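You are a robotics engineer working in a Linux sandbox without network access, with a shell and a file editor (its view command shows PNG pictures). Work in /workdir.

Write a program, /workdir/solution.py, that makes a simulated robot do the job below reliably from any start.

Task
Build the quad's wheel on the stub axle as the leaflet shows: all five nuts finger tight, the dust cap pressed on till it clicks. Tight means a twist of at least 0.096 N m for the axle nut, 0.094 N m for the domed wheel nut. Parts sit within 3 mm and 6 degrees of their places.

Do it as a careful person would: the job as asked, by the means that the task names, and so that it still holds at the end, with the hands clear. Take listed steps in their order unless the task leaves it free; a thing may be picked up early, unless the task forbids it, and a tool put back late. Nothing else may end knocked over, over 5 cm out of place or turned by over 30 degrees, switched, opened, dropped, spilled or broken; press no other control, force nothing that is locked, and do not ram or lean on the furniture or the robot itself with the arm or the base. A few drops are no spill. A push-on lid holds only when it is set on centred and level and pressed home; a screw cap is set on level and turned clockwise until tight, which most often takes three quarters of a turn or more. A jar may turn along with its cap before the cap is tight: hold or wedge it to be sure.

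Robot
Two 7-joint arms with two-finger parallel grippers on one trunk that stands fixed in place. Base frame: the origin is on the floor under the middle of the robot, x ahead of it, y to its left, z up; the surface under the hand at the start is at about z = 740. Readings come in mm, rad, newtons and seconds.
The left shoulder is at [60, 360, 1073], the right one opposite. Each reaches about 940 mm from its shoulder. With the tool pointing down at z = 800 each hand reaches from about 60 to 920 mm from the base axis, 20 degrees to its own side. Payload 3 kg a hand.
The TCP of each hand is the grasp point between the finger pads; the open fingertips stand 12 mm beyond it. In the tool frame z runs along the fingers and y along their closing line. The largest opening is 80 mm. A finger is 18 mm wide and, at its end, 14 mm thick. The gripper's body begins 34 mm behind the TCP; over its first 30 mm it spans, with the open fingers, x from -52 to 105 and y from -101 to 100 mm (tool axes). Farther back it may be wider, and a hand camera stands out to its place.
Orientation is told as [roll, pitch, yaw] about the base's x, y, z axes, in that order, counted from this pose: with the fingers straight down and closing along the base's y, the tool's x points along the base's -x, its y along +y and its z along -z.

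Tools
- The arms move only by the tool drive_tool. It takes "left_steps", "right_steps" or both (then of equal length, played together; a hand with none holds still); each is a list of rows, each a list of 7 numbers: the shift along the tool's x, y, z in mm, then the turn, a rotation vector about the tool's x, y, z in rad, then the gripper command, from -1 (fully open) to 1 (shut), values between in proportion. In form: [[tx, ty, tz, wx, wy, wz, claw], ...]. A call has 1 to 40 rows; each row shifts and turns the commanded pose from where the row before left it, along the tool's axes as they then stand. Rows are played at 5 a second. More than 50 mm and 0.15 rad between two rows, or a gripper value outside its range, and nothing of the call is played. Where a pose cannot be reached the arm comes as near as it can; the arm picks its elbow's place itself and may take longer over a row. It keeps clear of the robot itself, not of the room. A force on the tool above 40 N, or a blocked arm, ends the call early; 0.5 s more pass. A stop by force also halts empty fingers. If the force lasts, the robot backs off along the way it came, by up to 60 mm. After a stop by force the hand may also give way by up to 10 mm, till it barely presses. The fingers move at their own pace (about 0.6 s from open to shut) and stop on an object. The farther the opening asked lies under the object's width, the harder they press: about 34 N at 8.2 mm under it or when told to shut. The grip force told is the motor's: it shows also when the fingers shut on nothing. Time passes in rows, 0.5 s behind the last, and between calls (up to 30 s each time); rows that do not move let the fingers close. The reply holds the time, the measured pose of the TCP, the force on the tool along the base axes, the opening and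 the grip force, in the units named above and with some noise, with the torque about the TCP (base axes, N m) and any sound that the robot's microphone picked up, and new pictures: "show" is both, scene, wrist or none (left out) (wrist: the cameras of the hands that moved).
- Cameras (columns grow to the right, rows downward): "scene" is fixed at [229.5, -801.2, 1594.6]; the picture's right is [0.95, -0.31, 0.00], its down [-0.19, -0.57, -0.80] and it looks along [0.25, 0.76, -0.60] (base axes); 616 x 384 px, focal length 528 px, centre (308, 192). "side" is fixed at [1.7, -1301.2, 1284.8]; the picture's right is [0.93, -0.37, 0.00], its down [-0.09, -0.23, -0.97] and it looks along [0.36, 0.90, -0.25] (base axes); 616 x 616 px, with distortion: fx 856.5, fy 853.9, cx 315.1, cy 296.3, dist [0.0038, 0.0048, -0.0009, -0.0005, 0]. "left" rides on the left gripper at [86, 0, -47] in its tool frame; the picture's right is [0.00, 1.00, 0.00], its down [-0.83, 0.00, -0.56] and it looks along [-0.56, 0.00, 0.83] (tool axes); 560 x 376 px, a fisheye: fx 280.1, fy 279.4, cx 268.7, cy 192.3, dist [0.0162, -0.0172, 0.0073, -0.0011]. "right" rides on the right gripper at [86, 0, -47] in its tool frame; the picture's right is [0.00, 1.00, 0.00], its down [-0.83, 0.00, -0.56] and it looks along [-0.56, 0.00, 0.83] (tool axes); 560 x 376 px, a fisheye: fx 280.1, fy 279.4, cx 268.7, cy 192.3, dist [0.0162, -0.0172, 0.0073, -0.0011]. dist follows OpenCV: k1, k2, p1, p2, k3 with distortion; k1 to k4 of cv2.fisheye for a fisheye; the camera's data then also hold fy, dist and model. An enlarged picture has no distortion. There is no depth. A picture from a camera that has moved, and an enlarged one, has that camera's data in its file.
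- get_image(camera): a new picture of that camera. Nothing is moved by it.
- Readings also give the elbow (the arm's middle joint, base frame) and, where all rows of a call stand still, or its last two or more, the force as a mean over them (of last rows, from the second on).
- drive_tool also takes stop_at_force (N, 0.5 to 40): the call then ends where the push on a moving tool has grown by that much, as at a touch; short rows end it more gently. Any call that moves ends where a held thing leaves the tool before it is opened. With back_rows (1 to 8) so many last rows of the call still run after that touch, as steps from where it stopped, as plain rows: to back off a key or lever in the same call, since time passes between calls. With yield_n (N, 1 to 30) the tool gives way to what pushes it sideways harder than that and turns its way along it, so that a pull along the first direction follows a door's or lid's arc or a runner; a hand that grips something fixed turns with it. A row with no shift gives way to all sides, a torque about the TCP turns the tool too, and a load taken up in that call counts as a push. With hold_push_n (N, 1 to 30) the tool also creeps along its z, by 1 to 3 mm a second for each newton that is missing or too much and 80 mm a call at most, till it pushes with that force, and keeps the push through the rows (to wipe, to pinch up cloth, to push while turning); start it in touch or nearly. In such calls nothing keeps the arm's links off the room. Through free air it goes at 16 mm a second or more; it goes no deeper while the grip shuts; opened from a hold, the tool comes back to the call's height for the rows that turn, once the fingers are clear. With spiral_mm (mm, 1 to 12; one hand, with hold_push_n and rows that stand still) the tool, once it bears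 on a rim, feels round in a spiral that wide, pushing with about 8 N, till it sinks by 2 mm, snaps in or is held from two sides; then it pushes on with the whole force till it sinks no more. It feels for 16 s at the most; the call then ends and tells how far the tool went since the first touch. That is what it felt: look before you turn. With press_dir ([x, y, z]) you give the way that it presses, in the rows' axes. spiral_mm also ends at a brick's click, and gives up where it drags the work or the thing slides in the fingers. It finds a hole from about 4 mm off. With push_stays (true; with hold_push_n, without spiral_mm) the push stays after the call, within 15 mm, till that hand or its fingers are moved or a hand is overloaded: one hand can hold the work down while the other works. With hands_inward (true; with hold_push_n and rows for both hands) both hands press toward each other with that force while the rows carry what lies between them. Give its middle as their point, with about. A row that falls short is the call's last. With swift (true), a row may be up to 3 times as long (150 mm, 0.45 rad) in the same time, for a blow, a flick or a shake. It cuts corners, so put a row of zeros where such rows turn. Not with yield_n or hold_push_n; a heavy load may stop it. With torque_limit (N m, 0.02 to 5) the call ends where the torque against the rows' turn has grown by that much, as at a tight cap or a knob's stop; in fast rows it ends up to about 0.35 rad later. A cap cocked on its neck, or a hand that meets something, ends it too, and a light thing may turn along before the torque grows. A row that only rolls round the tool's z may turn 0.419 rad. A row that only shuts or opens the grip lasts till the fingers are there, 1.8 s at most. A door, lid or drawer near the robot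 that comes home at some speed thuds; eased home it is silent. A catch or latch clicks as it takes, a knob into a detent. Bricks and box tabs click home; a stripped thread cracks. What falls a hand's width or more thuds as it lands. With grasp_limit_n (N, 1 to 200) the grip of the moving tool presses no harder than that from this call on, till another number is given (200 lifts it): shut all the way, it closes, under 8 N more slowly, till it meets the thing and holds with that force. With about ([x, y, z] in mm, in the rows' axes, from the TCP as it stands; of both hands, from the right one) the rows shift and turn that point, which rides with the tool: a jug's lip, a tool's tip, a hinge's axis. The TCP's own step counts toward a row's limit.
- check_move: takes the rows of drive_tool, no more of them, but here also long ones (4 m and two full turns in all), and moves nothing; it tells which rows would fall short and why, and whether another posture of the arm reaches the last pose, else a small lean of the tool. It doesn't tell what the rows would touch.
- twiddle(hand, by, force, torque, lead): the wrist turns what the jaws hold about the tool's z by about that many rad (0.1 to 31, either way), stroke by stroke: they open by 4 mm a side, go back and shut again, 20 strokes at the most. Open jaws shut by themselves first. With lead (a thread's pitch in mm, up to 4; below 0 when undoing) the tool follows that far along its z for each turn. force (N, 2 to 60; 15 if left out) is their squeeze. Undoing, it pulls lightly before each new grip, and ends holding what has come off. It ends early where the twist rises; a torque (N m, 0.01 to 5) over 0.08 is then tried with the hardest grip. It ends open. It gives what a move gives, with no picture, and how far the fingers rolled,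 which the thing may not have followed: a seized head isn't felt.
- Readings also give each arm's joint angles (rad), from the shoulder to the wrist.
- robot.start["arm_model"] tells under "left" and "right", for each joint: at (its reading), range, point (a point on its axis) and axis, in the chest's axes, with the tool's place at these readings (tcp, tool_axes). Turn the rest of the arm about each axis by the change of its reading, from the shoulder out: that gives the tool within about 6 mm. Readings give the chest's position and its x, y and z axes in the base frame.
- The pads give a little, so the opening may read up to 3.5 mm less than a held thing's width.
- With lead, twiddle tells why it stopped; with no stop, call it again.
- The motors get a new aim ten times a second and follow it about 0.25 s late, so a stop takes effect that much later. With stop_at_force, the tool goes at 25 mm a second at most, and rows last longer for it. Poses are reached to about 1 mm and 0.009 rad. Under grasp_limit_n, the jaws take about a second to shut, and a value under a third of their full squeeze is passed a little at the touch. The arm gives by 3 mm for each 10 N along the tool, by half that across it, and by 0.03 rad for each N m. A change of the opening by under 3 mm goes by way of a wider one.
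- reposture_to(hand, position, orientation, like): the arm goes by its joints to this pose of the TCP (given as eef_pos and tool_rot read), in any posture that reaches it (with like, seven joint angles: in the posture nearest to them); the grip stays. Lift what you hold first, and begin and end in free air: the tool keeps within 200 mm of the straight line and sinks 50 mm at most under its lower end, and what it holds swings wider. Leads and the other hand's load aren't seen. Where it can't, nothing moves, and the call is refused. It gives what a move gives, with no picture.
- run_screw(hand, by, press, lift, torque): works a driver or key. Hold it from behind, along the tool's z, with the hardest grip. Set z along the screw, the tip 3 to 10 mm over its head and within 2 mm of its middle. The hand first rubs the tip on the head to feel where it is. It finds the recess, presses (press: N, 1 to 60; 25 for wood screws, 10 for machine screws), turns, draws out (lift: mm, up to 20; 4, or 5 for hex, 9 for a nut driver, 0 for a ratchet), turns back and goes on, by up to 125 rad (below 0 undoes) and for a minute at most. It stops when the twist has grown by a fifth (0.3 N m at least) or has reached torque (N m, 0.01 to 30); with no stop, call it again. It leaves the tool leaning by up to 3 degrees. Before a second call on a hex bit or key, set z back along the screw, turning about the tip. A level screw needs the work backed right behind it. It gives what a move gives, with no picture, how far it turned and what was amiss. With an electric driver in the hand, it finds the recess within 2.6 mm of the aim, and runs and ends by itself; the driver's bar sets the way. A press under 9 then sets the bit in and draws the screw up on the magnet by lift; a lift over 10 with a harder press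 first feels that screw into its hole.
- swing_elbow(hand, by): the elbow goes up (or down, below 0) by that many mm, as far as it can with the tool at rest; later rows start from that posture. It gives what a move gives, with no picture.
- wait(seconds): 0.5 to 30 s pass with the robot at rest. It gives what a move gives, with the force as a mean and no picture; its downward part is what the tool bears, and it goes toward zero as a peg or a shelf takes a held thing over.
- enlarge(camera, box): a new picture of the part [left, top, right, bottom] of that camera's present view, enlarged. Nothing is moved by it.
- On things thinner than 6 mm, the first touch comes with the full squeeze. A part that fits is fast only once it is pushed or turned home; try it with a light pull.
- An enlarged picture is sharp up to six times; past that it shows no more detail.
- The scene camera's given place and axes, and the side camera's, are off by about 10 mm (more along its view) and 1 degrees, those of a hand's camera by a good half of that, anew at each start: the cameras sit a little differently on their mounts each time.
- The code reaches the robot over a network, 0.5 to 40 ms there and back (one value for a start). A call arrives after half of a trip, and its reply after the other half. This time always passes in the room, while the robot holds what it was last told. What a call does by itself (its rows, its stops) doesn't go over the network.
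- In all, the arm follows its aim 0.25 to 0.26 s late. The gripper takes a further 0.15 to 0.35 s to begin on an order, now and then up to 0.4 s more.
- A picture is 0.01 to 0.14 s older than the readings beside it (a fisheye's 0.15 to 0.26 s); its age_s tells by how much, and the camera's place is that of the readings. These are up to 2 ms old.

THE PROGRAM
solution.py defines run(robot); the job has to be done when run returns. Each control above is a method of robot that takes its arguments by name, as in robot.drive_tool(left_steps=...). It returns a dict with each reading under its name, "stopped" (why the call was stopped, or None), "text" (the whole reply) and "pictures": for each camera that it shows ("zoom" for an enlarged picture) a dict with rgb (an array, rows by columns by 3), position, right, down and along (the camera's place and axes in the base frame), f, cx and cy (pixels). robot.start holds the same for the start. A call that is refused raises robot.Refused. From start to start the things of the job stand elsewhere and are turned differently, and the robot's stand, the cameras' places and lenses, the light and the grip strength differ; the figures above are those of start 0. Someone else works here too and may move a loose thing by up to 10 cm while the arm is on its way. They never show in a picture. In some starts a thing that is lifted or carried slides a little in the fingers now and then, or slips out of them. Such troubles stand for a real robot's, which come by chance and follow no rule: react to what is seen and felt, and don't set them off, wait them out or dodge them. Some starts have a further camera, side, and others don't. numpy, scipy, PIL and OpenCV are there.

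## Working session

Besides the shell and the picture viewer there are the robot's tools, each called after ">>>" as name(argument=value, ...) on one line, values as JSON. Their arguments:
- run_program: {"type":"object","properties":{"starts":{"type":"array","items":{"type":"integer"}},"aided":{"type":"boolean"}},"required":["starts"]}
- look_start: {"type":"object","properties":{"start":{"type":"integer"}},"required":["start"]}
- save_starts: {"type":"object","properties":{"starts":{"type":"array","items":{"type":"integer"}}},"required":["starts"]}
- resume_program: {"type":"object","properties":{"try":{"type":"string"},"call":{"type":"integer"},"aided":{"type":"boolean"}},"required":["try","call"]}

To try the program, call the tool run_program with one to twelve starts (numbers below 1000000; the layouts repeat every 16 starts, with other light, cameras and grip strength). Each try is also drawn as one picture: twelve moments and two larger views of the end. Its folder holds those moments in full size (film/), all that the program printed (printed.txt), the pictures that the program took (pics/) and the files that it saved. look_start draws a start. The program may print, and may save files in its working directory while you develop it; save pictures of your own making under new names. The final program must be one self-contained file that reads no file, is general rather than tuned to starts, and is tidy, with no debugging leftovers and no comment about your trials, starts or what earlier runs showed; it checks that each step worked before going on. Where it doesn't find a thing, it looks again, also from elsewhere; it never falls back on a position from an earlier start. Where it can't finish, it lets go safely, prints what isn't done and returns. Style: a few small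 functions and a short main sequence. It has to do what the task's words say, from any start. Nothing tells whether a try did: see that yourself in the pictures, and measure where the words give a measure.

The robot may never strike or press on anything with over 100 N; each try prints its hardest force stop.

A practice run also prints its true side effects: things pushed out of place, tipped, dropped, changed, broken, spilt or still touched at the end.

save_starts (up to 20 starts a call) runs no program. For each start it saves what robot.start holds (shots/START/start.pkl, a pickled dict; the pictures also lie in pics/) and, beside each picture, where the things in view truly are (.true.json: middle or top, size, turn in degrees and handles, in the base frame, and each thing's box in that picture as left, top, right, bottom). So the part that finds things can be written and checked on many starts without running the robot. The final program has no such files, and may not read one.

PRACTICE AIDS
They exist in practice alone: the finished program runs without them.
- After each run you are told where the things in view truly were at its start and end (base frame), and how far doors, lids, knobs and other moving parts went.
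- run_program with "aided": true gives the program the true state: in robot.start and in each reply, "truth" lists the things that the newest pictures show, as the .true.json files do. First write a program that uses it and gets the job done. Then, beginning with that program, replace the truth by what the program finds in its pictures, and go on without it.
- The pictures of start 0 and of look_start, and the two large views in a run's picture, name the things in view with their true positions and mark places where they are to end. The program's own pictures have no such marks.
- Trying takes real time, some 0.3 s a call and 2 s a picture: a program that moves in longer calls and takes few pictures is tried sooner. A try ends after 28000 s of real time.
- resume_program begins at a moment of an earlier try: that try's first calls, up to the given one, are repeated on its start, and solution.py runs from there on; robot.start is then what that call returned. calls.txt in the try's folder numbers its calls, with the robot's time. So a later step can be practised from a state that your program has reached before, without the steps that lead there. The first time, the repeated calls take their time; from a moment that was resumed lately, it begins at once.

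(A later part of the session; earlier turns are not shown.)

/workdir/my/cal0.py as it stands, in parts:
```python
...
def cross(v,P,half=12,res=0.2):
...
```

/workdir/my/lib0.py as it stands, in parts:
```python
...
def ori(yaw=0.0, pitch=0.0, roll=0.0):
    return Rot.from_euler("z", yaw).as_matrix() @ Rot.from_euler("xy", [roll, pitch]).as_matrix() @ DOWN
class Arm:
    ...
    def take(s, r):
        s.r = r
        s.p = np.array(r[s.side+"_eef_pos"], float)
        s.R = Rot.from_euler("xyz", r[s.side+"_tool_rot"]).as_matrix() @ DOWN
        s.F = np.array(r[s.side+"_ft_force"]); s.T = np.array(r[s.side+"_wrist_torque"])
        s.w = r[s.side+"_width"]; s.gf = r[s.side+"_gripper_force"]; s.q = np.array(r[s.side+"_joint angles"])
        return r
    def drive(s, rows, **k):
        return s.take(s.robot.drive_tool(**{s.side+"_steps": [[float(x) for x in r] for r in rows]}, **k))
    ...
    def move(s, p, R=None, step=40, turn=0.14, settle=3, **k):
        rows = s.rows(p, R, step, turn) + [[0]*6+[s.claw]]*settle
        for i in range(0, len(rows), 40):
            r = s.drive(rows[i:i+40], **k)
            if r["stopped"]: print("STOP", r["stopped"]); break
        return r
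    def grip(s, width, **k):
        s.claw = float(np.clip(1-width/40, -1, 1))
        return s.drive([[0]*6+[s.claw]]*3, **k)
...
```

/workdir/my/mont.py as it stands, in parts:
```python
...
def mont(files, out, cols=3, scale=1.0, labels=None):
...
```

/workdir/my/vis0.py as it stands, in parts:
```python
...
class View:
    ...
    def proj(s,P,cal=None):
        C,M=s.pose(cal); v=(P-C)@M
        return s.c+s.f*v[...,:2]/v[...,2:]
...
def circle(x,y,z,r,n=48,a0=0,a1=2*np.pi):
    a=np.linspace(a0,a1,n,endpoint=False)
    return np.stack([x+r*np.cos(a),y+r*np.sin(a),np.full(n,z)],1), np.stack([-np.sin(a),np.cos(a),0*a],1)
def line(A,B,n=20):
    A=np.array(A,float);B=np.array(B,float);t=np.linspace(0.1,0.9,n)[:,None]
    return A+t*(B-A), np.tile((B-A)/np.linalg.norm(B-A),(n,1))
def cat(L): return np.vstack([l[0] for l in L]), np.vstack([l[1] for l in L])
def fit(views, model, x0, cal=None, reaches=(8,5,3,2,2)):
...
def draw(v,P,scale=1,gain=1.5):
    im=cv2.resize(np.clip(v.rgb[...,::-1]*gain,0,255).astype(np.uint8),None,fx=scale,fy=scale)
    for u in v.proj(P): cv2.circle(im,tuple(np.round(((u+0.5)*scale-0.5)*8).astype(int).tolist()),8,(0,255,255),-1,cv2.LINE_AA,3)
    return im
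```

```bash
cd /workdir; python3 - <<'EOF'
import json,glob,collections
S=collections.defaultdict(set)
for f in glob.glob('shots/*/pics/*.true.json'):
    for t in json.load(open(f))['things']: S[t['name']].add(tuple(t['size']))
for k in S: print(k,S[k])
EOF
cat > my/cal1.py <<'EOF'
import sys; sys.path.insert(0,'my')
from cal0 import *
def screws(x,side=90):
    return np.array([[x[0]+side/2**.5*np.cos(a+x[3]),x[1]+side/2**.5*np.sin(a+x[3]),x[2]] for a in np.pi/4+np.pi/2*np.arange(4)])
def calib2(V,c0,side=90):
    x=np.r_[np.zeros(6),c0[0],c0[1],753,0]
    for it in range(3):
        S=screws(x[6:],side)
        O=[(k,j,*cross(v,S[j],12 if it==0 else 5)) for k,v in enumerate(V) for j in range(4)]
        O=[o for o in O if o[3]>0.55]
        def res(x): 
            S=screws(x[6:],side); return np.concatenate([V[k].proj(S[j],x[:6])-u for k,j,u,_ in O]+[x[:6]/np.r_[5,5,5,9,9,9]*0.4])
        x=least_squares(res,x,loss='cauchy',f_scale=0.7).x
        for v in V: v.cal=x[:6]
    return x,res(x)[:-6]
if __name__=='__main__':
  D=pickle.load(open('runs/004_start0/data.pkl','rb'))
  for mode in (0,1):
    mk=lambda d:View(d[3],*( (d[1],d[2]) if mode else ()))
    for sub in ([0,2,3,5],[1,3,4,6],[0,1,2,3,4],range(9)):
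        V=[mk(D[i]) for i in sub]
        x,r=calib2(V,(639,250)); print(sub,x,r.std(), 'tcp seen at', (np.array([-86,0,47])@N-x[:3])@Rot.from_rotvec(x[3:6]/1000).as_matrix())
    c=x[6:9]
    print('tip',fit(V,lambda x,v:circle(*x,n=32),[c[0],c[1],826,4],reaches=(3,2,2)))
    print('boss',fit(V,lambda x,v:circle(*x,n=32),[c[0],c[1],759,14],reaches=(3,2,2)))
    if mode==0:
        P=cat([circle(c[0],c[1],z,r,24) for z,r in ((826,4),(824,5),(808,6),(760,14),(750,14))])[0]
        mont([draw(v,P)[:,130:430] for v in (V[0],V[7],V[8],V[5])],'my/m1.png',4)
        np.save('my/cal_s0.npy',x)
EOF
python3 my/cal1.py
```

```text
brass collar {(21.0, 22.0, 8.0)}
distance tube {(17.0, 18.0, 20.0)}
wheel bearing {(31.0, 31.0, 10.0)}
wheel hub {(83.0, 83.0, 53.0)}
red rim half {(126.0, 126.0, 22.0)}
knobbly tyre {(212.0, 212.0, 58.0)}
axle nut {(19.0, 20.0, 10.0)}
domed wheel nut {(13.0, 15.0, 28.0)}
black dust cap {(32.0, 32.0, 26.0)}
copper-wound armature {(70.0, 70.0, 126.0)}
brass brush holder {(24.0, 12.0, 15.0)}
[0, 2, 3, 5] [ -2.37   0.77  -0.35  -1.54  -7.7    7.58 638.41 243.65 753.06  -0.  ] 0.38857423445081385 tcp seen at [ 3.37 43.69 87.65]
[1, 3, 4, 6] [ -2.21   0.62   0.05  -1.    -7.58   7.77 638.27 243.74 752.42  -0.  ] 0.23955501907249305 tcp seen at [ 3.22 43.89 87.23]
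[0, 1, 2, 3, 4] [ -2.29   1.06  -0.29  -0.71  -8.44  10.34 638.51 243.5  752.92  -0.01] 0.3778060902531538 tcp seen at [ 3.48 43.47 87.55]
range(0, 9) [ -2.6    0.65  -0.3   -1.55  -6.25   4.22 638.37 243.75 752.83   0.  ] 0.45110953956399247 tcp seen at [ 3.34 43.82 87.6 ]
tip (array([638.31, 243.71, 825.13,   4.05]), np.float64(0.3078843545967772), 288)
boss (array([638.49, 243.81, 758.96,  14.14]), np.float64(0.4632165176273331), 239)
[0, 2, 3, 5] [ -1.4    0.87  -0.98  -2.71 -11.39  14.47 638.28 244.53 753.43  -0.01] 0.36438055070708475 tcp seen at [ 3.03 43.48 88.32]
[1, 3, 4, 6] [ -3.08   1.36  -0.75   0.15  -4.68   3.88 638.24 244.91 752.91   0.  ] 0.402579915445752 tcp seen at [ 3.66 43.26 87.98]
[0, 1, 2, 3, 4] [ -2.88   1.02  -0.88  -2.14  -5.71   4.64 638.44 244.64 753.27  -0.  ] 0.4229968672480537 tcp seen at [ 3.58 43.4  88.21]
range(0, 9) [ -2.69   1.15  -1.21  -1.52  -5.92   1.84 638.36 244.81 753.41   0.  ] 0.4705194471761885 tcp seen at [ 3.29 43.34 88.51]
tip (array([638.46, 244.78, 825.72,   4.05]), np.float64(0.39199647904493273), 286)
boss (array([638.52, 244.8 , 759.49,  14.13]), np.float64(0.4555334991770308), 241)
```

View /workdir/my/m1.png

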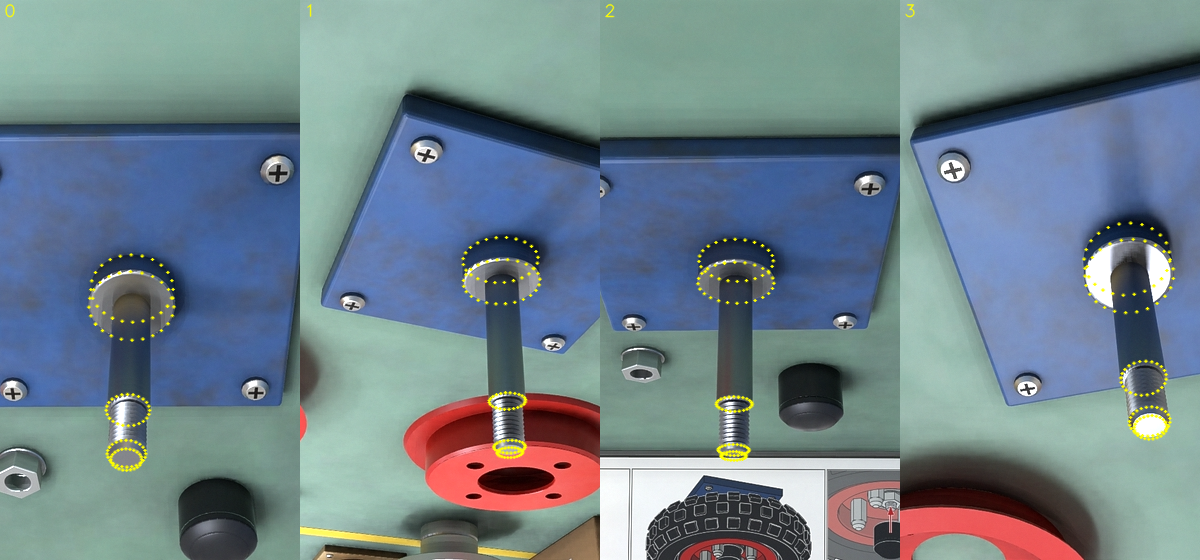

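```bash
cd /workdir; cat > my/cal2.py <<'EOF'
import sys; sys.path.insert(0,'my')
from cal1 import *
D=pickle.load(open('runs/004_start0/data.pkl','rb'))
for mode in (0,1):
    mk=lambda d:View(d[3],*( (d[1],d[2]) if mode else ()))
    V=[mk(D[i]) for i in range(9)]
    x,r=calib2(V,(639,250))
    S=screws(x[6:]); O=[(k,j,*cross(v,S[j],5)) for k,v in enumerate(V) for j in range(4)]; O=[o for o in O if o[3]>0.55]
    M0=[v.M.copy() for v in V]
    def res(x):
        S=screws(x[6:10]); B=Rot.from_rotvec(x[10:13]/1000).as_matrix()
        for v,m in zip(V,M0): v.M=B@m
        return np.concatenate([V[k].proj(S[j],x[:6])-u for k,j,u,_ in O]+[x[:6]/np.r_[5,5,5,9,9,9]*0.4,x[10:]*0.1])
    s=least_squares(res,np.r_[x,0,0,0]); print(s.x,res(s.x)[:-9].std())
    r=res(s.x)[:-9].reshape(-1,2)
    for k in range(9): print(k, r[[o[0]==k for o in O]].ravel())
EOF
python3 my/cal2.py
cat > my/geo.py <<'EOF'
import sys; sys.path.insert(0,'my')
from cal1 import *
D=pickle.load(open('runs/004_start0/data.pkl','rb')); cal=np.load('my/cal_s0.npy')[:6]
G={}
for d in D:
    if d[0] not in('plate','hand'):
        v=View(d[3]); v.cal=cal; G.setdefault(d[0],[]).append(v)
pos=dict(collar=(431,367),bearing=(528,333),anut=(734,197),cap=(758,278),dish=(534,95),disc=(722,75),tyre=(678,509),tube=(490,541),dnut=(612,-50),hub=(741,-82))
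guess=dict(collar=[(748,10.3),(748,6.5),(740,11)],bearing=[(750,15.4),(750,13.2),(750,9),(750,6.7),(740,16)],anut=[(750,5),(741.5,10)],cap=[(766,11),(761,16),(740,16)],
 dish=[(762,63),(762,48),(743,22),(743,46)],disc=[(762,50),(762,21),(743,63),(743,50)],tyre=[(791,51),(793,63),(747,51)],tube=[(760,8.5),(760,6.5),(740,9)],dnut=[(768,3),(762,6.3)],hub=[(773,42),(782,19.5),(782,16),(768,42)])
if __name__=='__main__':
  ims=[]
  for k in G:
    V=G[k]; out=[]
    for i,(z,r) in enumerate(guess[k]):
        if i==0:
            x,m,n=fit(V,lambda x,v:circle(*x),[*pos[k],z,r],reaches=(12,8,5,3,2)); c=x[:2]
        else:
            y,m,n=fit(V,lambda x,v:circle(*c,*x),[z,r],reaches=(8,5,3,2)); x=np.r_[c,y]
        print(k,x,round(m,2),n); out.append(circle(*x,n=36))
    ims+= [draw(v,cat(out)[0]) for v in V[:2]]
  mont(ims,'my/m1.png',5,0.7)
EOF
python3 my/geo.py
```

```text
[ -2.67   0.75  -0.39  -1.55  -6.02   4.12 638.46 243.88 752.93   0.     0.61  -0.3    0.21] 0.43216506525318205
0 [-0.52 -0.5  -0.69 -0.49 -0.33 -0.57 -0.31 -0.56]
1 [0.36 0.2  0.33 0.22 0.59 0.28]
2 [-0.01  0.95 -0.    0.83 -0.4   0.95 -0.02  1.04]
3 [-0.45 -0.52 -0.5  -0.31 -0.19 -0.34 -0.4  -0.37]
4 [0.05 0.3  0.37 0.36 0.29 0.33]
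5 [-0.23 -0.    0.09  0.09 -0.02  0.26 -0.26 -0.05]
6 [ 0.83 -0.68  0.43 -0.44  0.68 -0.18  0.8  -0.59]
7 [ 0.21 -0.27 -0.25 -0.36 -0.31  0.25  0.06  0.3 ]
8 [ 0.14  0.27  0.2  -0.2  -0.34 -0.37 -0.33  0.15]
[ -2.8    1.35  -1.24  -0.92  -5.51   2.27 638.52 244.96 753.5    0.     0.54  -0.68   0.07] 0.456458923450623
0 [ 0.29 -0.02  0.25  0.01  0.62  0.01  0.46  0.  ]
1 [-0.65  0.48 -0.67  0.76 -0.33  0.71]
2 [0.68 0.56 0.45 0.31 0.09 0.71 0.61 0.86]
3 [-0.9  -0.51 -0.86 -0.26 -0.56 -0.51 -0.98 -0.34]
4 [-0.2  -0.32  0.   -0.37 -0.03 -0.23]
5 [ 0.28 -0.08  0.56 -0.1   0.37  0.2   0.24  0.07]
6 [ 0.71 -0.52  0.22 -0.37  0.46  0.15  0.82 -0.22]
7 [-0.18 -0.14 -0.59 -0.58 -0.81 -0.04 -0.44  0.28]
8 [ 0.13  0.08  0.11 -0.37 -0.14 -0.35 -0.16  0.13]
collar [430.98 366.96 747.65  11.04] 0.7 59
collar [430.98 366.96 747.46   6.73] 0.91 49
collar [430.98 366.96 739.73  10.87] 0.81 48
bearing [528.   332.8  750.66  15.07] 0.5 60
bearing [528.   332.8  749.48  13.82] 0.57 77
bearing [528.   332.8  749.41   9.23] 0.72 61
bearing [528.   332.8  750.11   7.06] 0.66 77
bearing [528.   332.8  740.26  16.35] 0.53 46
anut [733.92 196.03 749.93   5.49] 0.17 78
anut [733.92 196.03 741.77  10.71] 0.53 39
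cap [757.9  276.99 765.78  12.17] 0.28 53
cap [757.9  276.99 761.34  16.27] 0.62 70
cap [757.9  276.99 740.18  16.14] 0.95 38
dish [534.11  93.78 762.3   65.42] 0.24 100
dish [534.11  93.78 762.52  50.42] 0.45 97
dish [534.11  93.78 740.46  21.58] 0.52 96
dish [534.11  93.78 741.97  49.48] 0.16 58
disc [721.65  73.2  761.11  51.94] 0.34 97
disc [721.65  73.2  762.8   21.92] 0.39 94
disc [721.65  73.2  743.37  63.22] 0.27 56
disc [721.65  73.2  743.16  51.97] 0.32 47
tyre [677.72 508.2  785.5   52.51] 0.22 93
tyre [677.72 508.2  788.19  66.91] 0.33 86
tyre [677.72 508.2  750.93  52.53] 0.29 66
tube [490.33 540.05 759.24   9.09] 0.53 88
tube [490.33 540.05 759.16   6.66] 0.49 74
tube [490.33 540.05 740.12   9.14] 0.56 58
dnut [611.74 -50.93 767.97   3.08] 0.25 91
dnut [611.74 -50.93 761.86   6.56] 0.58 60
hub [740.94 -83.02 774.88  43.64] 0.49 118
hub [740.94 -83.02 782.64  18.41] 0.93 92
hub [740.94 -83.02 784.64  16.68] 0.41 123
hub [740.94 -83.02 770.07  43.71] 0.56 76
```

View /workdir/my/m1.png

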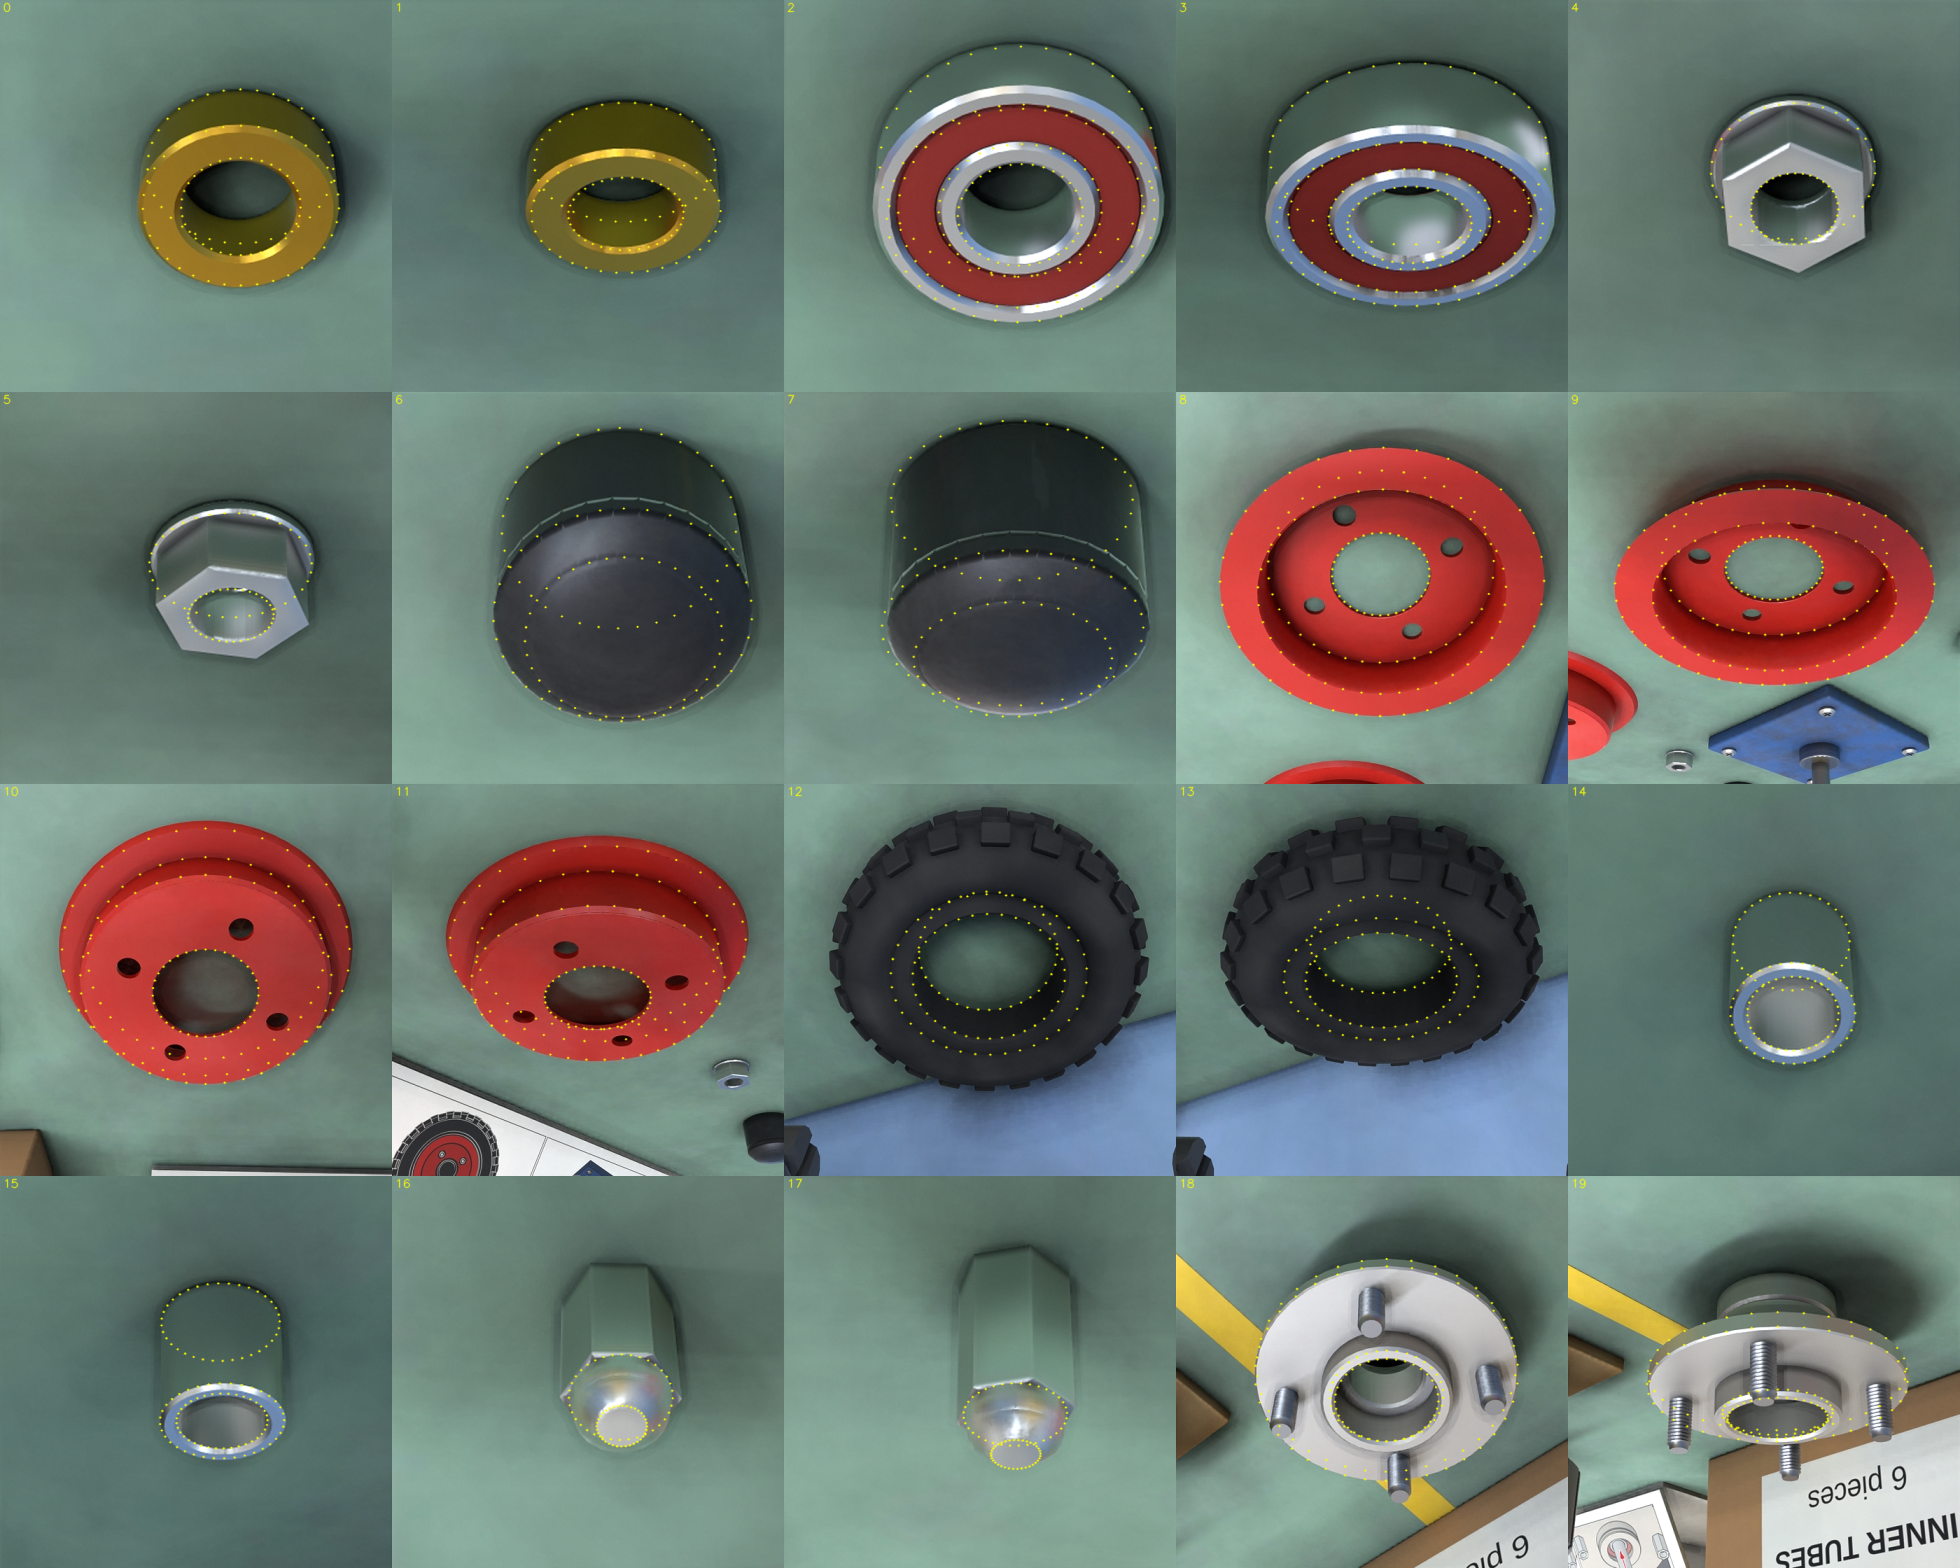

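```bash
cd /workdir; cat > my/geo2.py <<'EOF'
import sys; sys.path.insert(0,'my')
from geo import *
def four(c,R,a,z,r,n=16): return cat([circle(c[0]+R*np.cos(a+k*np.pi/2),c[1]+R*np.sin(a+k*np.pi/2),z,r,n) for k in range(4)])
def best(V,model,x0s,re=(6,4,3,2)):
    out=[fit(V,model,x0,reaches=re) for x0 in x0s]
    return sorted(out,key=lambda o:o[1]/o[2]**2)[0]
c=(740.94,-83.02)
for a in (13,58): print('studs',a,best(G['hub'],lambda x,v:four(x[:2],*x[2:]),[[*c,R,np.radians(a),793,3] for R in (32,33.5,35)]))
for z,r in((785,20.5),(784,21),(785,19.7),(775,21),(770,16.3),(770,12)): print('hub',fit(G['hub'],lambda x,v:circle(*c,*x),[z,r],reaches=(3,2,2)))
c=(534.11,93.78)
for a in (162,207): print('dish',a,best(G['dish'],lambda x,v:four(x[:2],*x[2:]),[[*c,R,np.radians(a),742,4.7] for R in (32,33.5,35)]))
c=(721.65,73.2)
for a in (69,114,-69,-24): print('disc',a,best(G['disc'],lambda x,v:four(x[:2],*x[2:]),[[*c,R,np.radians(a),762,4.7] for R in (32,33.5,35)]))
print(fit(G['disc'],lambda x,v:circle(*c,*x),[741,65.4],reaches=(3,2,2)))
def hexa(x,y,z,af,a): 
    P=[[x+af/3**.5*np.cos(a+k*np.pi/3),y+af/3**.5*np.sin(a+k*np.pi/3),z] for k in range(7)]
    return cat([line(P[k],P[k+1],8) for k in range(6)])
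print('anut',best(G['anut'],lambda x,v:hexa(*x),[[733.92,196.03,750,17,a] for a in np.arange(0,1.05,0.1)]))
print('dnut',best(G['dnut'],lambda x,v:hexa(*x),[[611.74,-50.93,762,13,a] for a in np.arange(0,1.05,0.1)]))
print('dnut',best(G['dnut'],lambda x,v:hexa(*x),[[611.74,-50.93,740,13,a] for a in np.arange(0,1.05,0.1)]))
EOF
python3 my/geo2.py
cat > my/t3.py <<'EOF'
def run(robot):
    L = Arm(robot, "left")
    np.set_printoptions(precision=2,suppress=True)
    def err(p,R): return np.r_[L.p-p, 1000*Rot.from_matrix(L.R@R.T).as_rotvec()]
    for p,yaw in (([638,245,900],0),([638,245,860],0),([560,150,800],0.6),([638,245,870],-0.8)):
        R=ori(yaw); p=np.array(p,float)
        L.move(p+[0,0,40],R); L.move(p,R,settle=0); print("move",L.r["t"],err(p,R))
        for i in range(3): L.take(robot.wait(seconds=0.5)); print("  wait",L.r["t"],err(p,R))
        for i in range(4): L.move(p,R,settle=1); print("  corr",L.r["t"],err(p,R))
        for i in range(3): 
            L.drive([[0,0,2,0,0,0,-1]]*3); p=p-[0,0,6]; print("  down",L.r["t"],err(p,R))
        L.move(p+[0,0,100],R)
    for w in (40,30,28,20,12,5):
        L.grip(w); print(w, L.w, L.r["t"])
    print(robot.check_move(left_steps=[[-300,-200,100,0,0,0,-1]]))
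    print(L.r["text"])
EOF
cat my/lib0.py my/t3.py > solution.py
```

```text
studs 13 (array([742.81, -83.67,  30.35,   0.24, 791.25,   1.82]), np.float64(0.3780257969650437), 40)
studs 58 (array([740.98, -83.12,  33.61,   1.01, 793.79,   3.01]), np.float64(0.3138496932869358), 165)
hub (array([785.73,  20.32]), np.float64(0.3179738171318414), 114)
hub (array([784.53,  21.22]), np.float64(0.6305420180053457), 111)
hub (array([784.81,  19.77]), np.float64(0.8784068660071321), 69)
hub (array([775.57,  21.39]), np.float64(0.6093655935199015), 77)
hub (array([770.22,  16.73]), np.float64(0.7404039864490721), 75)
hub (array([769.87,  12.42]), np.float64(0.7177932794244192), 96)
dish 162 (array([539.07,  95.51,  34.69,   2.82, 735.01,   5.18]), np.float64(0.04424901121269169), 18)
dish 207 (array([534.06,  93.74,  33.74,   3.61, 741.99,   4.81]), np.float64(0.16964185509573776), 124)
disc 69 (array([721.87,  73.2 ,  33.63,   1.15, 762.94,   4.79]), np.float64(0.21215759934269574), 133)
disc 114 (array([721.65,  73.2 ,  32.  ,   1.99, 762.  ,   4.7 ]), np.float64(0.0), 6)
disc -69 (array([721.65,  73.2 ,  32.  ,  -1.2 , 762.  ,   4.7 ]), np.float64(0.0), 6)
disc -24 (array([721.87,  73.2 ,  33.63,  -0.42, 762.94,   4.79]), np.float64(0.2095851166522974), 133)
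(array([740.25,  65.13]), np.float64(0.2826136835706183), 69)
anut (array([733.86, 196.02, 750.  ,  17.52,   1.11]), np.float64(0.18176658165966958), 79)
dnut (array([611.61, -51.07, 762.09,  13.25,   0.46]), np.float64(0.5772358412219805), 64)
dnut (array([612.04, -50.84, 739.17,  12.96,   0.51]), np.float64(0.23394442194080048), 54)
```

>>> run_program(starts=[0], aided=true)

```text
start 0: the program ran to its end; ended at 69 s after 59 calls; force stops 0; side effects: none; picture: runs/005_start0/film.png
truly, at the start (base frame, mm): brass collar middle [431.0, 367.0, 744.0], turned 159.0 degrees; distance tube middle [490.0, 541.0, 750.0], turned -158.0 degrees; wheel bearing middle [492.0, 210.0, 745.0], turned -63.0 degrees; wheel bearing middle [528.0, 333.0, 745.0], turned 34.0 degrees; wheel hub middle [741.0, -82.0, 766.0], turned 13.0 degrees; red rim half middle [722.0, 75.0, 751.0], turned -69.0 degrees; red rim half middle [534.0, 95.0, 751.0], turned 162.0 degrees; knobbly tyre middle [678.0, 509.0, 769.0], turned -23.0 degrees; axle nut middle [734.0, 197.0, 745.0], turned -86.0 degrees; domed wheel nut middle [454.0, -18.0, 754.0], turned -3.0 degrees; domed wheel nut middle [519.0, -107.0, 754.0], turned 13.0 degrees; domed wheel nut middle [449.0, -57.0, 754.0], turned -112.0 degrees; domed wheel nut middle [612.0, -50.0, 754.0], turned 119.0 degrees; black dust cap middle [758.0, 278.0, 753.0], turned -7.0 degrees; copper-wound armature middle [698.0, -187.0, 809.0], turned -90.0 degrees; brass brush holder middle [521.0, -162.0, 747.0], turned 5.0 degrees
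truly, at the end (base frame, mm): brass collar middle [431.0, 367.0, 744.0], turned 159.0 degrees; distance tube middle [490.0, 541.0, 750.0], turned -158.0 degrees; wheel bearing middle [492.0, 210.0, 745.0], turned -63.0 degrees; wheel bearing middle [528.0, 333.0, 745.0], turned 34.0 degrees; wheel hub middle [741.0, -82.0, 766.0], turned 13.0 degrees; red rim half middle [722.0, 75.0, 751.0], turned -69.0 degrees; red rim half middle [534.0, 95.0, 751.0], turned 162.0 degrees; knobbly tyre middle [678.0, 509.0, 769.0], turned -23.0 degrees; axle nut middle [734.0, 197.0, 745.0], turned -86.0 degrees; domed wheel nut middle [454.0, -18.0, 754.0], turned -3.0 degrees; domed wheel nut middle [519.0, -107.0, 754.0], turned 13.0 degrees; domed wheel nut middle [449.0, -57.0, 754.0], turned -112.0 degrees; domed wheel nut middle [612.0, -50.0, 754.0], turned 119.0 degrees; black dust cap middle [758.0, 278.0, 753.0], turned -7.0 degrees; wheel leaflet middle [959.0, 250.0, 873.0], turned -92.0 degrees; copper-wound armature middle [698.0, -187.0, 809.0], turned -90.0 degrees
, 'yaw': 13.0, 'tilt': 0, 'foot_top_z': [740.0, 793.0]}, {'name': 'red rim half', 'centre': [722.0, 75.0, 751.0], 'size': [126.0, 126.0, 22.0], 'yaw': -69.0, 'tilt': 180, 'foot_top_z': [740.0, 762.0]}, {'name': 'red rim half', 'centre': [534.0, 95.0, 751.0], 'size': [126.0, 126.0, 22.0], 'yaw': 162.0, 'tilt': 0, 'foot_top_z': [740.0, 762.0]}, {'name': 'knobbly tyre', 'centre': [678.0, 509.0, 769.0], 'size': [212.0, 212.0, 58.0], 'yaw': -23.0, 'tilt': 0, 'foot_top_z': [740.0, 798.0]}, {'name': 'axle nut', 'centre': [734.0, 197.0, 745.0], 'size': [19.0, 20.0, 10.0], 'yaw': -86.0, 'tilt': 0, 'foot_top_z': [740.0, 750.0]}, {'name': 'domed wheel nut', 'centre': [454.0, -18.0, 754.0], 'size': [13.0, 15.0,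 28.0], 'yaw': -3.0, 'tilt': 0, 'foot_top_z': [740.0, 768.0]}, {'name': 'domed wheel nut', 'centre': [519.0, -107.0, 754.0], 'size': [13.0, 15.0, 28.0], 'yaw': 13.0, 'tilt': 0, 'foot_top_z': [740.0, 768.0]}, {'name': 'domed wheel nut', 'centre': [449.0, -57.0, 754.0], 'size': [13.0, 15.0, 28.0], 'yaw': -112.0, 'tilt': 0, 'foot_top_z': [740.0, 768.0]}, {'name': 'domed wheel nut', 'centre': [612.0, -50.0, 754.0], 'size': [13.0, 15.0, 28.0], 'yaw': 119.0, 'tilt': 0, 'foot_top_z': [740.0, 768.0]}, {'name': 'black dust cap', 'centre': [758.0, 278.0, 753.0], 'size': [32.0, 32.0, 26.0], 'yaw': -7.0, 'tilt': 0, 'foot_top_z': [740.0, 766.0]}, {'name': 'wheel leaflet', 'centre': [959.0, 250.0, 873.0], 'size': [420.0, 193.0, 265.0], 'yaw': -92.0, 'tilt': 0, 'foot_top_z': [740.0, 1005.0]}, {'name': 'copper-wound armature', 'centre': [698.0, -187.0, 809.0], 'size': [70.0, 70.0, 126.0], 'yaw': -90.0, 'tilt': 0, 'foot_top_z': [746.0, 872.0]}], 'pictures': {}}
t: 68.6
left_eef_pos: [638.6, 245.8, 950.8]
left_tool_rot: [-0.002, 0.004, -0.806]
left_ft_force: [0.3, -0.8, -0.1]
left_mean force: [0.07, 0.0, -0.08]
left_wrist_torque: [0.04, 0.0, -0.01]
left_width: 3.7
left_gripper_force: 0.0
left_joint angles: [-0.033, 0.276, 0.237, 2.042, -0.087, 0.838, -0.552]
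left_elbow: [222.5, 347.1, 1355.6]
right_eef_pos: [539.0, -38.5, 1093.6]
right_tool_rot: [0.0, 0.0, 0.0]
right_ft_force: [-0.2, -1.0, 0.3]
right_mean force: [0.17, 0.12, 0.05]
right_wrist_torque: [0.02, -0.03, 0.0]
right_width: 80.0
right_gripper_force: 0.1
right_joint angles: [0.511, 0.072, 0.082, 1.922, -0.007, 1.148, 0.595]
right_elbow: [149.1, -301.3, 1381.8]
left joints allow a turn about the tool's z of: [3.665, -2.793]
chest position: [-0.1, -0.1, 1073.1]
chest axes: [[1.0, 0.0, 0.0], [0.0, 1.0, 0.0], [0.0, 0.0, 1.0]]
```

```bash
cd /workdir; cat runs/005_start0/printed.txt | cut -c1-600 | head -56
```

```text
move 3.7 [ 1.  -0.7  2.7  0.   0.   0. ]
  wait 4.7 [ 0.8 -0.4  2.2  0.   0.   0. ]
  wait 5.7 [ 0.8 -0.4  2.2  0.   0.   0. ]
  wait 6.7 [ 0.8 -0.4  2.2  0.   0.   0. ]
  corr 7.6 [ 0.9 -0.4  1.1  0.   0.   0. ]
  corr 8.5 [ 0.9 -0.4  1.1  0.   0.   0. ]
  corr 9.4 [-0.3 -0.1  0.1  0.   0.   0. ]
  corr 10.3 [-0.3 -0.1  0.   0.   0.   0. ]
  down 11.4 [-0.1 -0.3 -0.2  0.   0.   0. ]
  down 12.5 [ 0.8 -0.5  1.   0.   0.   0. ]
  down 13.6 [1.3 0.4 1.1 0.  0.  0. ]
move 17.7 [ 0.  -1.9  2.9  0.   0.   0. ]
  wait 18.7 [ 0.  -1.9  2.9  0.   0.   0. ]
  wait 19.7 [ 0.  -1.9  2.8  0.   0.   0. ]
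  wait 20.8 [ 0.  -1.8  2.9  0.   0.   0. ]
  corr 21.7 [-0.2  0.2 -1.   0.   0.   0. ]
  corr 22.6 [ 0.6 -0.1 -1.4  0.   0.   0. ]
  corr 23.5 [-0.5 -1.   0.4  0.   0.   0. ]
  corr 24.4 [0.3 0.7 0.3 0.  0.  0. ]
  down 25.5 [-0.7  0.3  0.   0.   0.   0. ]
  down 26.6 [-0.9  0.1 -0.5  0.   0.   0. ]
  down 27.7 [-0.3  1.2  0.3  0.   0.   0. ]
move 32.2 [-1.7  -0.7   1.    1.65  1.13  0.  ]
  wait 33.2 [-1.8  -0.4   0.6   3.3   2.26 -0.  ]
  wait 34.2 [-1.8  -0.4   0.6   3.3   2.26 -0.  ]
  wait 35.2 [-1.8  -0.4   0.6   3.3   2.26 -0.  ]
  corr 36.1 [-0.8   0.6   0.5  -5.78 -3.95 -0.  ]
  corr 37.0 [ 0.2   0.9   0.7   3.3   2.26 -0.  ]
  corr 37.9 [0.2  0.4  0.2  1.65 1.13 0.  ]
  corr 38.8 [-0.6  -0.1   0.6  -7.42 -5.09  2.  ]
  down 39.9 [ 0.1  -0.3  -0.4  -5.78 -3.96  1.  ]
  down 41.0 [ 0.   -0.6   0.2  -5.78 -3.96  1.  ]
  down 42.1 [ 0.8  -0.3  -0.8  -5.78 -3.96  1.  ]
move 48.0 [-1.2  -1.    0.4   0.64 -3.55 -8.  ]
  wait 49.0 [-1.   -1.2  -0.3   0.64 -3.55 -8.  ]
  wait 50.0 [-1.   -1.2  -0.3   0.64 -3.55 -8.  ]
  wait 51.0 [-1.   -1.2  -0.3   0.64 -3.55 -8.  ]
  corr 51.9 [1.1  0.7  0.7  3.62 6.32 2.01]
  corr 52.8 [ 0.    1.    0.5   0.66 -3.54  2.  ]
  corr 53.7 [-0.5  -0.4  -0.7   0.66 -3.54  2.  ]
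  corr 54.6 [ 0.6  -0.5   0.1  -7.07  0.1   1.99]
  down 55.7 [-0.1  -0.2  -0.4  -7.07  0.1   1.99]
  down 56.8 [ 0.    0.4  -0.2  -7.07  0.1   1.99]
  down 58.0 [ 0.3   0.8   0.4  -7.07  0.1   1.99]
40 40.1 61.1
30 29.9 62.6
28 28.1 64.2
20 20.4 65.6
12 12.3 67.1
5 3.7 68.6
{'stopped': None, 'text': 'left hand would fall short: row 1 (row 1: the arm would meet the other arm; short by 199.0 mm and 0.0 rad; no clear posture reaches the last pose from here; it does with the tool turned by [-0.192, -0.175, 0.0] rad about the base axes)', 'left hand would fall short': 'row 1 (row 1: the arm would meet the other arm; short by 199.0 mm and 0.0 rad; no clear posture reaches the last pose from here; it does with the tool turned by [-0.192, -0.175, 0.0] rad about the base axes)', 'truth': [{'name': 'brass collar', 'centre': [431.0, 367.0, 744.0], 'size': [21.0, 22.0, 8.0],
t: 68.6
left_eef_pos: [638.6, 245.8, 950.8]
left_tool_rot: [-0.002, 0.004, -0.806]
left_ft_force: [0.3, -0.8, -0.1]
left_mean force: [0.07, 0.0, -0.08]
```

```bash
cd /workdir; cat > my/t3.py <<'EOF'
def run(robot):
    L = Arm(robot, "left")
    np.set_printoptions(precision=2,suppress=True,linewidth=200)
    for yaw in (0,0.6):
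        p=np.array([638,245,880.]); R=ori(yaw)
        L.move(p,R); 
        for d in [[0.3,0,0]]*8+[[0,0.3,0]]*8+[[0,0,0.3]]*6+[[0,0,2]]*5:
            L.drive([[*d,0,0,0,-1]]+[[0]*6+[-1]]); p=p+R@d
            print(d, (L.p-p)@R, L.r["left_tool_rot"], np.round(L.q*1000).astype(int), L.F)
EOF
cat my/lib0.py my/t3.py > solution.py
```

```text
(no output)
```

>>> run_program(starts=[0], aided=true)

```text
start 0: the program ran to its end; ended at 54 s after 56 calls; force stops 0; side effects: none; picture: runs/006_start0/film.png
truly, at the start (base frame, mm): brass collar middle [431.0, 367.0, 744.0], turned 159.0 degrees; distance tube middle [490.0, 541.0, 750.0], turned -158.0 degrees; wheel bearing middle [492.0, 210.0, 745.0], turned -63.0 degrees; wheel bearing middle [528.0, 333.0, 745.0], turned 34.0 degrees; wheel hub middle [741.0, -82.0, 766.0], turned 13.0 degrees; red rim half middle [722.0, 75.0, 751.0], turned -69.0 degrees; red rim half middle [534.0, 95.0, 751.0], turned 162.0 degrees; knobbly tyre middle [678.0, 509.0, 769.0], turned -23.0 degrees; axle nut middle [734.0, 197.0, 745.0], turned -86.0 degrees; domed wheel nut middle [454.0, -18.0, 754.0], turned -3.0 degrees; domed wheel nut middle [519.0, -107.0, 754.0], turned 13.0 degrees; domed wheel nut middle [449.0, -57.0, 754.0], turned -112.0 degrees; domed wheel nut middle [612.0, -50.0, 754.0], turned 119.0 degrees; black dust cap middle [758.0, 278.0, 753.0], turned -7.0 degrees; copper-wound armature middle [698.0, -187.0, 809.0], turned -90.0 degrees; brass brush holder middle [521.0, -162.0, 747.0], turned 5.0 degrees
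truly, at the end (base frame, mm): brass collar middle [431.0, 367.0, 744.0], turned 159.0 degrees; distance tube middle [490.0, 541.0, 750.0], turned -158.0 degrees; wheel bearing middle [492.0, 210.0, 745.0], turned -63.0 degrees; wheel bearing middle [528.0, 333.0, 745.0], turned 34.0 degrees; wheel hub middle [741.0, -82.0, 766.0], turned 13.0 degrees; red rim half middle [722.0, 75.0, 751.0], turned -69.0 degrees; red rim half middle [534.0, 95.0, 751.0], turned 162.0 degrees; knobbly tyre middle [678.0, 509.0, 769.0], turned -23.0 degrees; axle nut middle [734.0, 197.0, 745.0], turned -86.0 degrees; domed wheel nut middle [454.0, -18.0, 754.0], turned -3.0 degrees; domed wheel nut middle [519.0, -107.0, 754.0], turned 13.0 degrees; domed wheel nut middle [449.0, -57.0, 754.0], turned -112.0 degrees; domed wheel nut middle [612.0, -50.0, 754.0], turned 119.0 degrees; black dust cap middle [758.0, 278.0, 753.0], turned -7.0 degrees; wheel leaflet middle [959.0, 250.0, 873.0], turned -92.0 degrees; copper-wound armature middle [698.0, -187.0, 809.0], turned -90.0 degrees
45  0.5 ] [-0.002, 0.0, 0.599] [ 176  386   24 2080  -12  674  805] [-0.6  0.   0.1]
[0.3, 0, 0] [ 0.5  -0.45  0.5 ] [-0.002, 0.0, 0.599] [ 176  386   24 2080  -12  674  805] [-0.7 -0.3  0.3]
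[0.3, 0, 0] [0.72 0.39 0.6 ] [-0.002, 0.0, 0.599] [ 175  384   24 2084  -12  672  805] [ 0.   0.8 -0.3]
[0.3, 0, 0] [ 1.31 -0.21  0.4 ] [-0.002, 0.0, 0.599] [ 176  384   24 2084  -12  672  806] [-0.2  0.8 -0.6]
[0.3, 0, 0] [ 0.88 -0.18  0.3 ] [-0.002, 0.0, 0.599] [ 176  384   24 2084  -12  672  806] [-0.6 -0.7 -1.1]
[0, 0.3, 0] [ 0.88 -0.48  0.4 ] [-0.002, 0.0, 0.599] [ 176  384   24 2084  -12  672  806] [0.1 1.5 0.3]
[0, 0.3, 0] [0.75 0.46 0.5 ] [-0.002, 0.0, 0.599] [ 175  382   23 2087  -10  670  805] [-0.2 -0.2  0.2]
[0, 0.3, 0] [0.81 0.08 0.6 ] [-0.002, 0.0, 0.599] [ 175  382   23 2087  -12  670  805] [0.5 1.  0. ]
[0, 0.3, 0] [ 0.81 -0.22  0.6 ] [-0.002, 0.0, 0.599] [ 175  382   23 2087  -12  670  805] [0.5 0.8 0.1]
[0, 0.3, 0] [ 0.81 -0.52  0.6 ] [-0.002, 0.0, 0.599] [ 175  382   23 2087  -12  670  805] [-0.3  0.6  0.3]
[0, 0.3, 0] [ 0.81 -0.82  0.6 ] [-0.002, 0.0, 0.599] [ 175  382   23 2087  -12  670  805] [ 0.3 -0.7  0.2]
[0, 0.3, 0] [ 0.81 -1.12  0.6 ] [-0.002, 0.0, 0.599] [ 175  382   23 2087  -12  670  805] [ 0.6 -0.6  0.9]
[0, 0.3, 0] [ 0.15  0.43 -0.6 ] [-0.002, 0.0, 0.599] [ 173  379   23 2089  -10  672  801] [-0.8  0.1  0.2]
[0, 0, 0.3] [0.12 0.29 0.2 ] [-0.002, 0.0, 0.599] [ 173  380   23 2089  -10  670  801] [-0.7 -0.9 -0.1]
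[0, 0, 0.3] [ 0.18  0.21 -0.2 ] [-0.002, 0.0, 0.599] [ 173  380   23 2089  -10  670  801] [-0.1  0.3  0. ]
[0, 0, 0.3] [ 0.12  0.29 -0.4 ] [-0.002, 0.0, 0.599] [ 173  380   23 2089  -10  670  801] [ 0.3 -0.1 -0.1]
[0, 0, 0.3] [0.56 0.71 0.1 ] [-0.002, 0.0, 0.599] [ 173  380   23 2093  -10  667  801] [ 0.  -1.1  0.5]
[0, 0, 0.3] [ 0.56  0.71 -0.2 ] [-0.002, 0.0, 0.599] [ 173  380   23 2093  -10  667  801] [ 0.3 -0.9 -0.4]
[0, 0, 0.3] [0.48 0.66 0.8 ] [-0.002, 0.0, 0.599] [ 173  382   23 2093  -10  665  801] [ 0.5 -0.6 -0.1]
[0, 0, 2] [ 0.58  0.85 -0.3 ] [-0.002, 0.0, 0.599] [ 173  386   23 2093  -10  661  803] [ 0.6  0.4 -0.6]
[0, 0, 2] [ 0.48  0.66 -0.1 ] [-0.002, 0.0, 0.599] [ 173  389   23 2093  -10  658  803] [ 0.9 -0.3  0.5]
[0, 0, 2] [0.39 0.6  0.5 ] [-0.002, 0.0, 0.599] [ 175  394   23 2093  -12  653  803] [-0.6 -0.1  0. ]
[0, 0, 2] [0.39 0.6  0.3 ] [-0.002, 0.0, 0.599] [ 175  398   23 2093  -12  649  803] [ 0.   0.5 -0.2]
[0, 0, 2] [0.64 0.77 0.5 ] [-0.002, 0.0, 0.599] [ 175  403   23 2093  -12  646  803] [-0.3 -0.5 -0.3]
```

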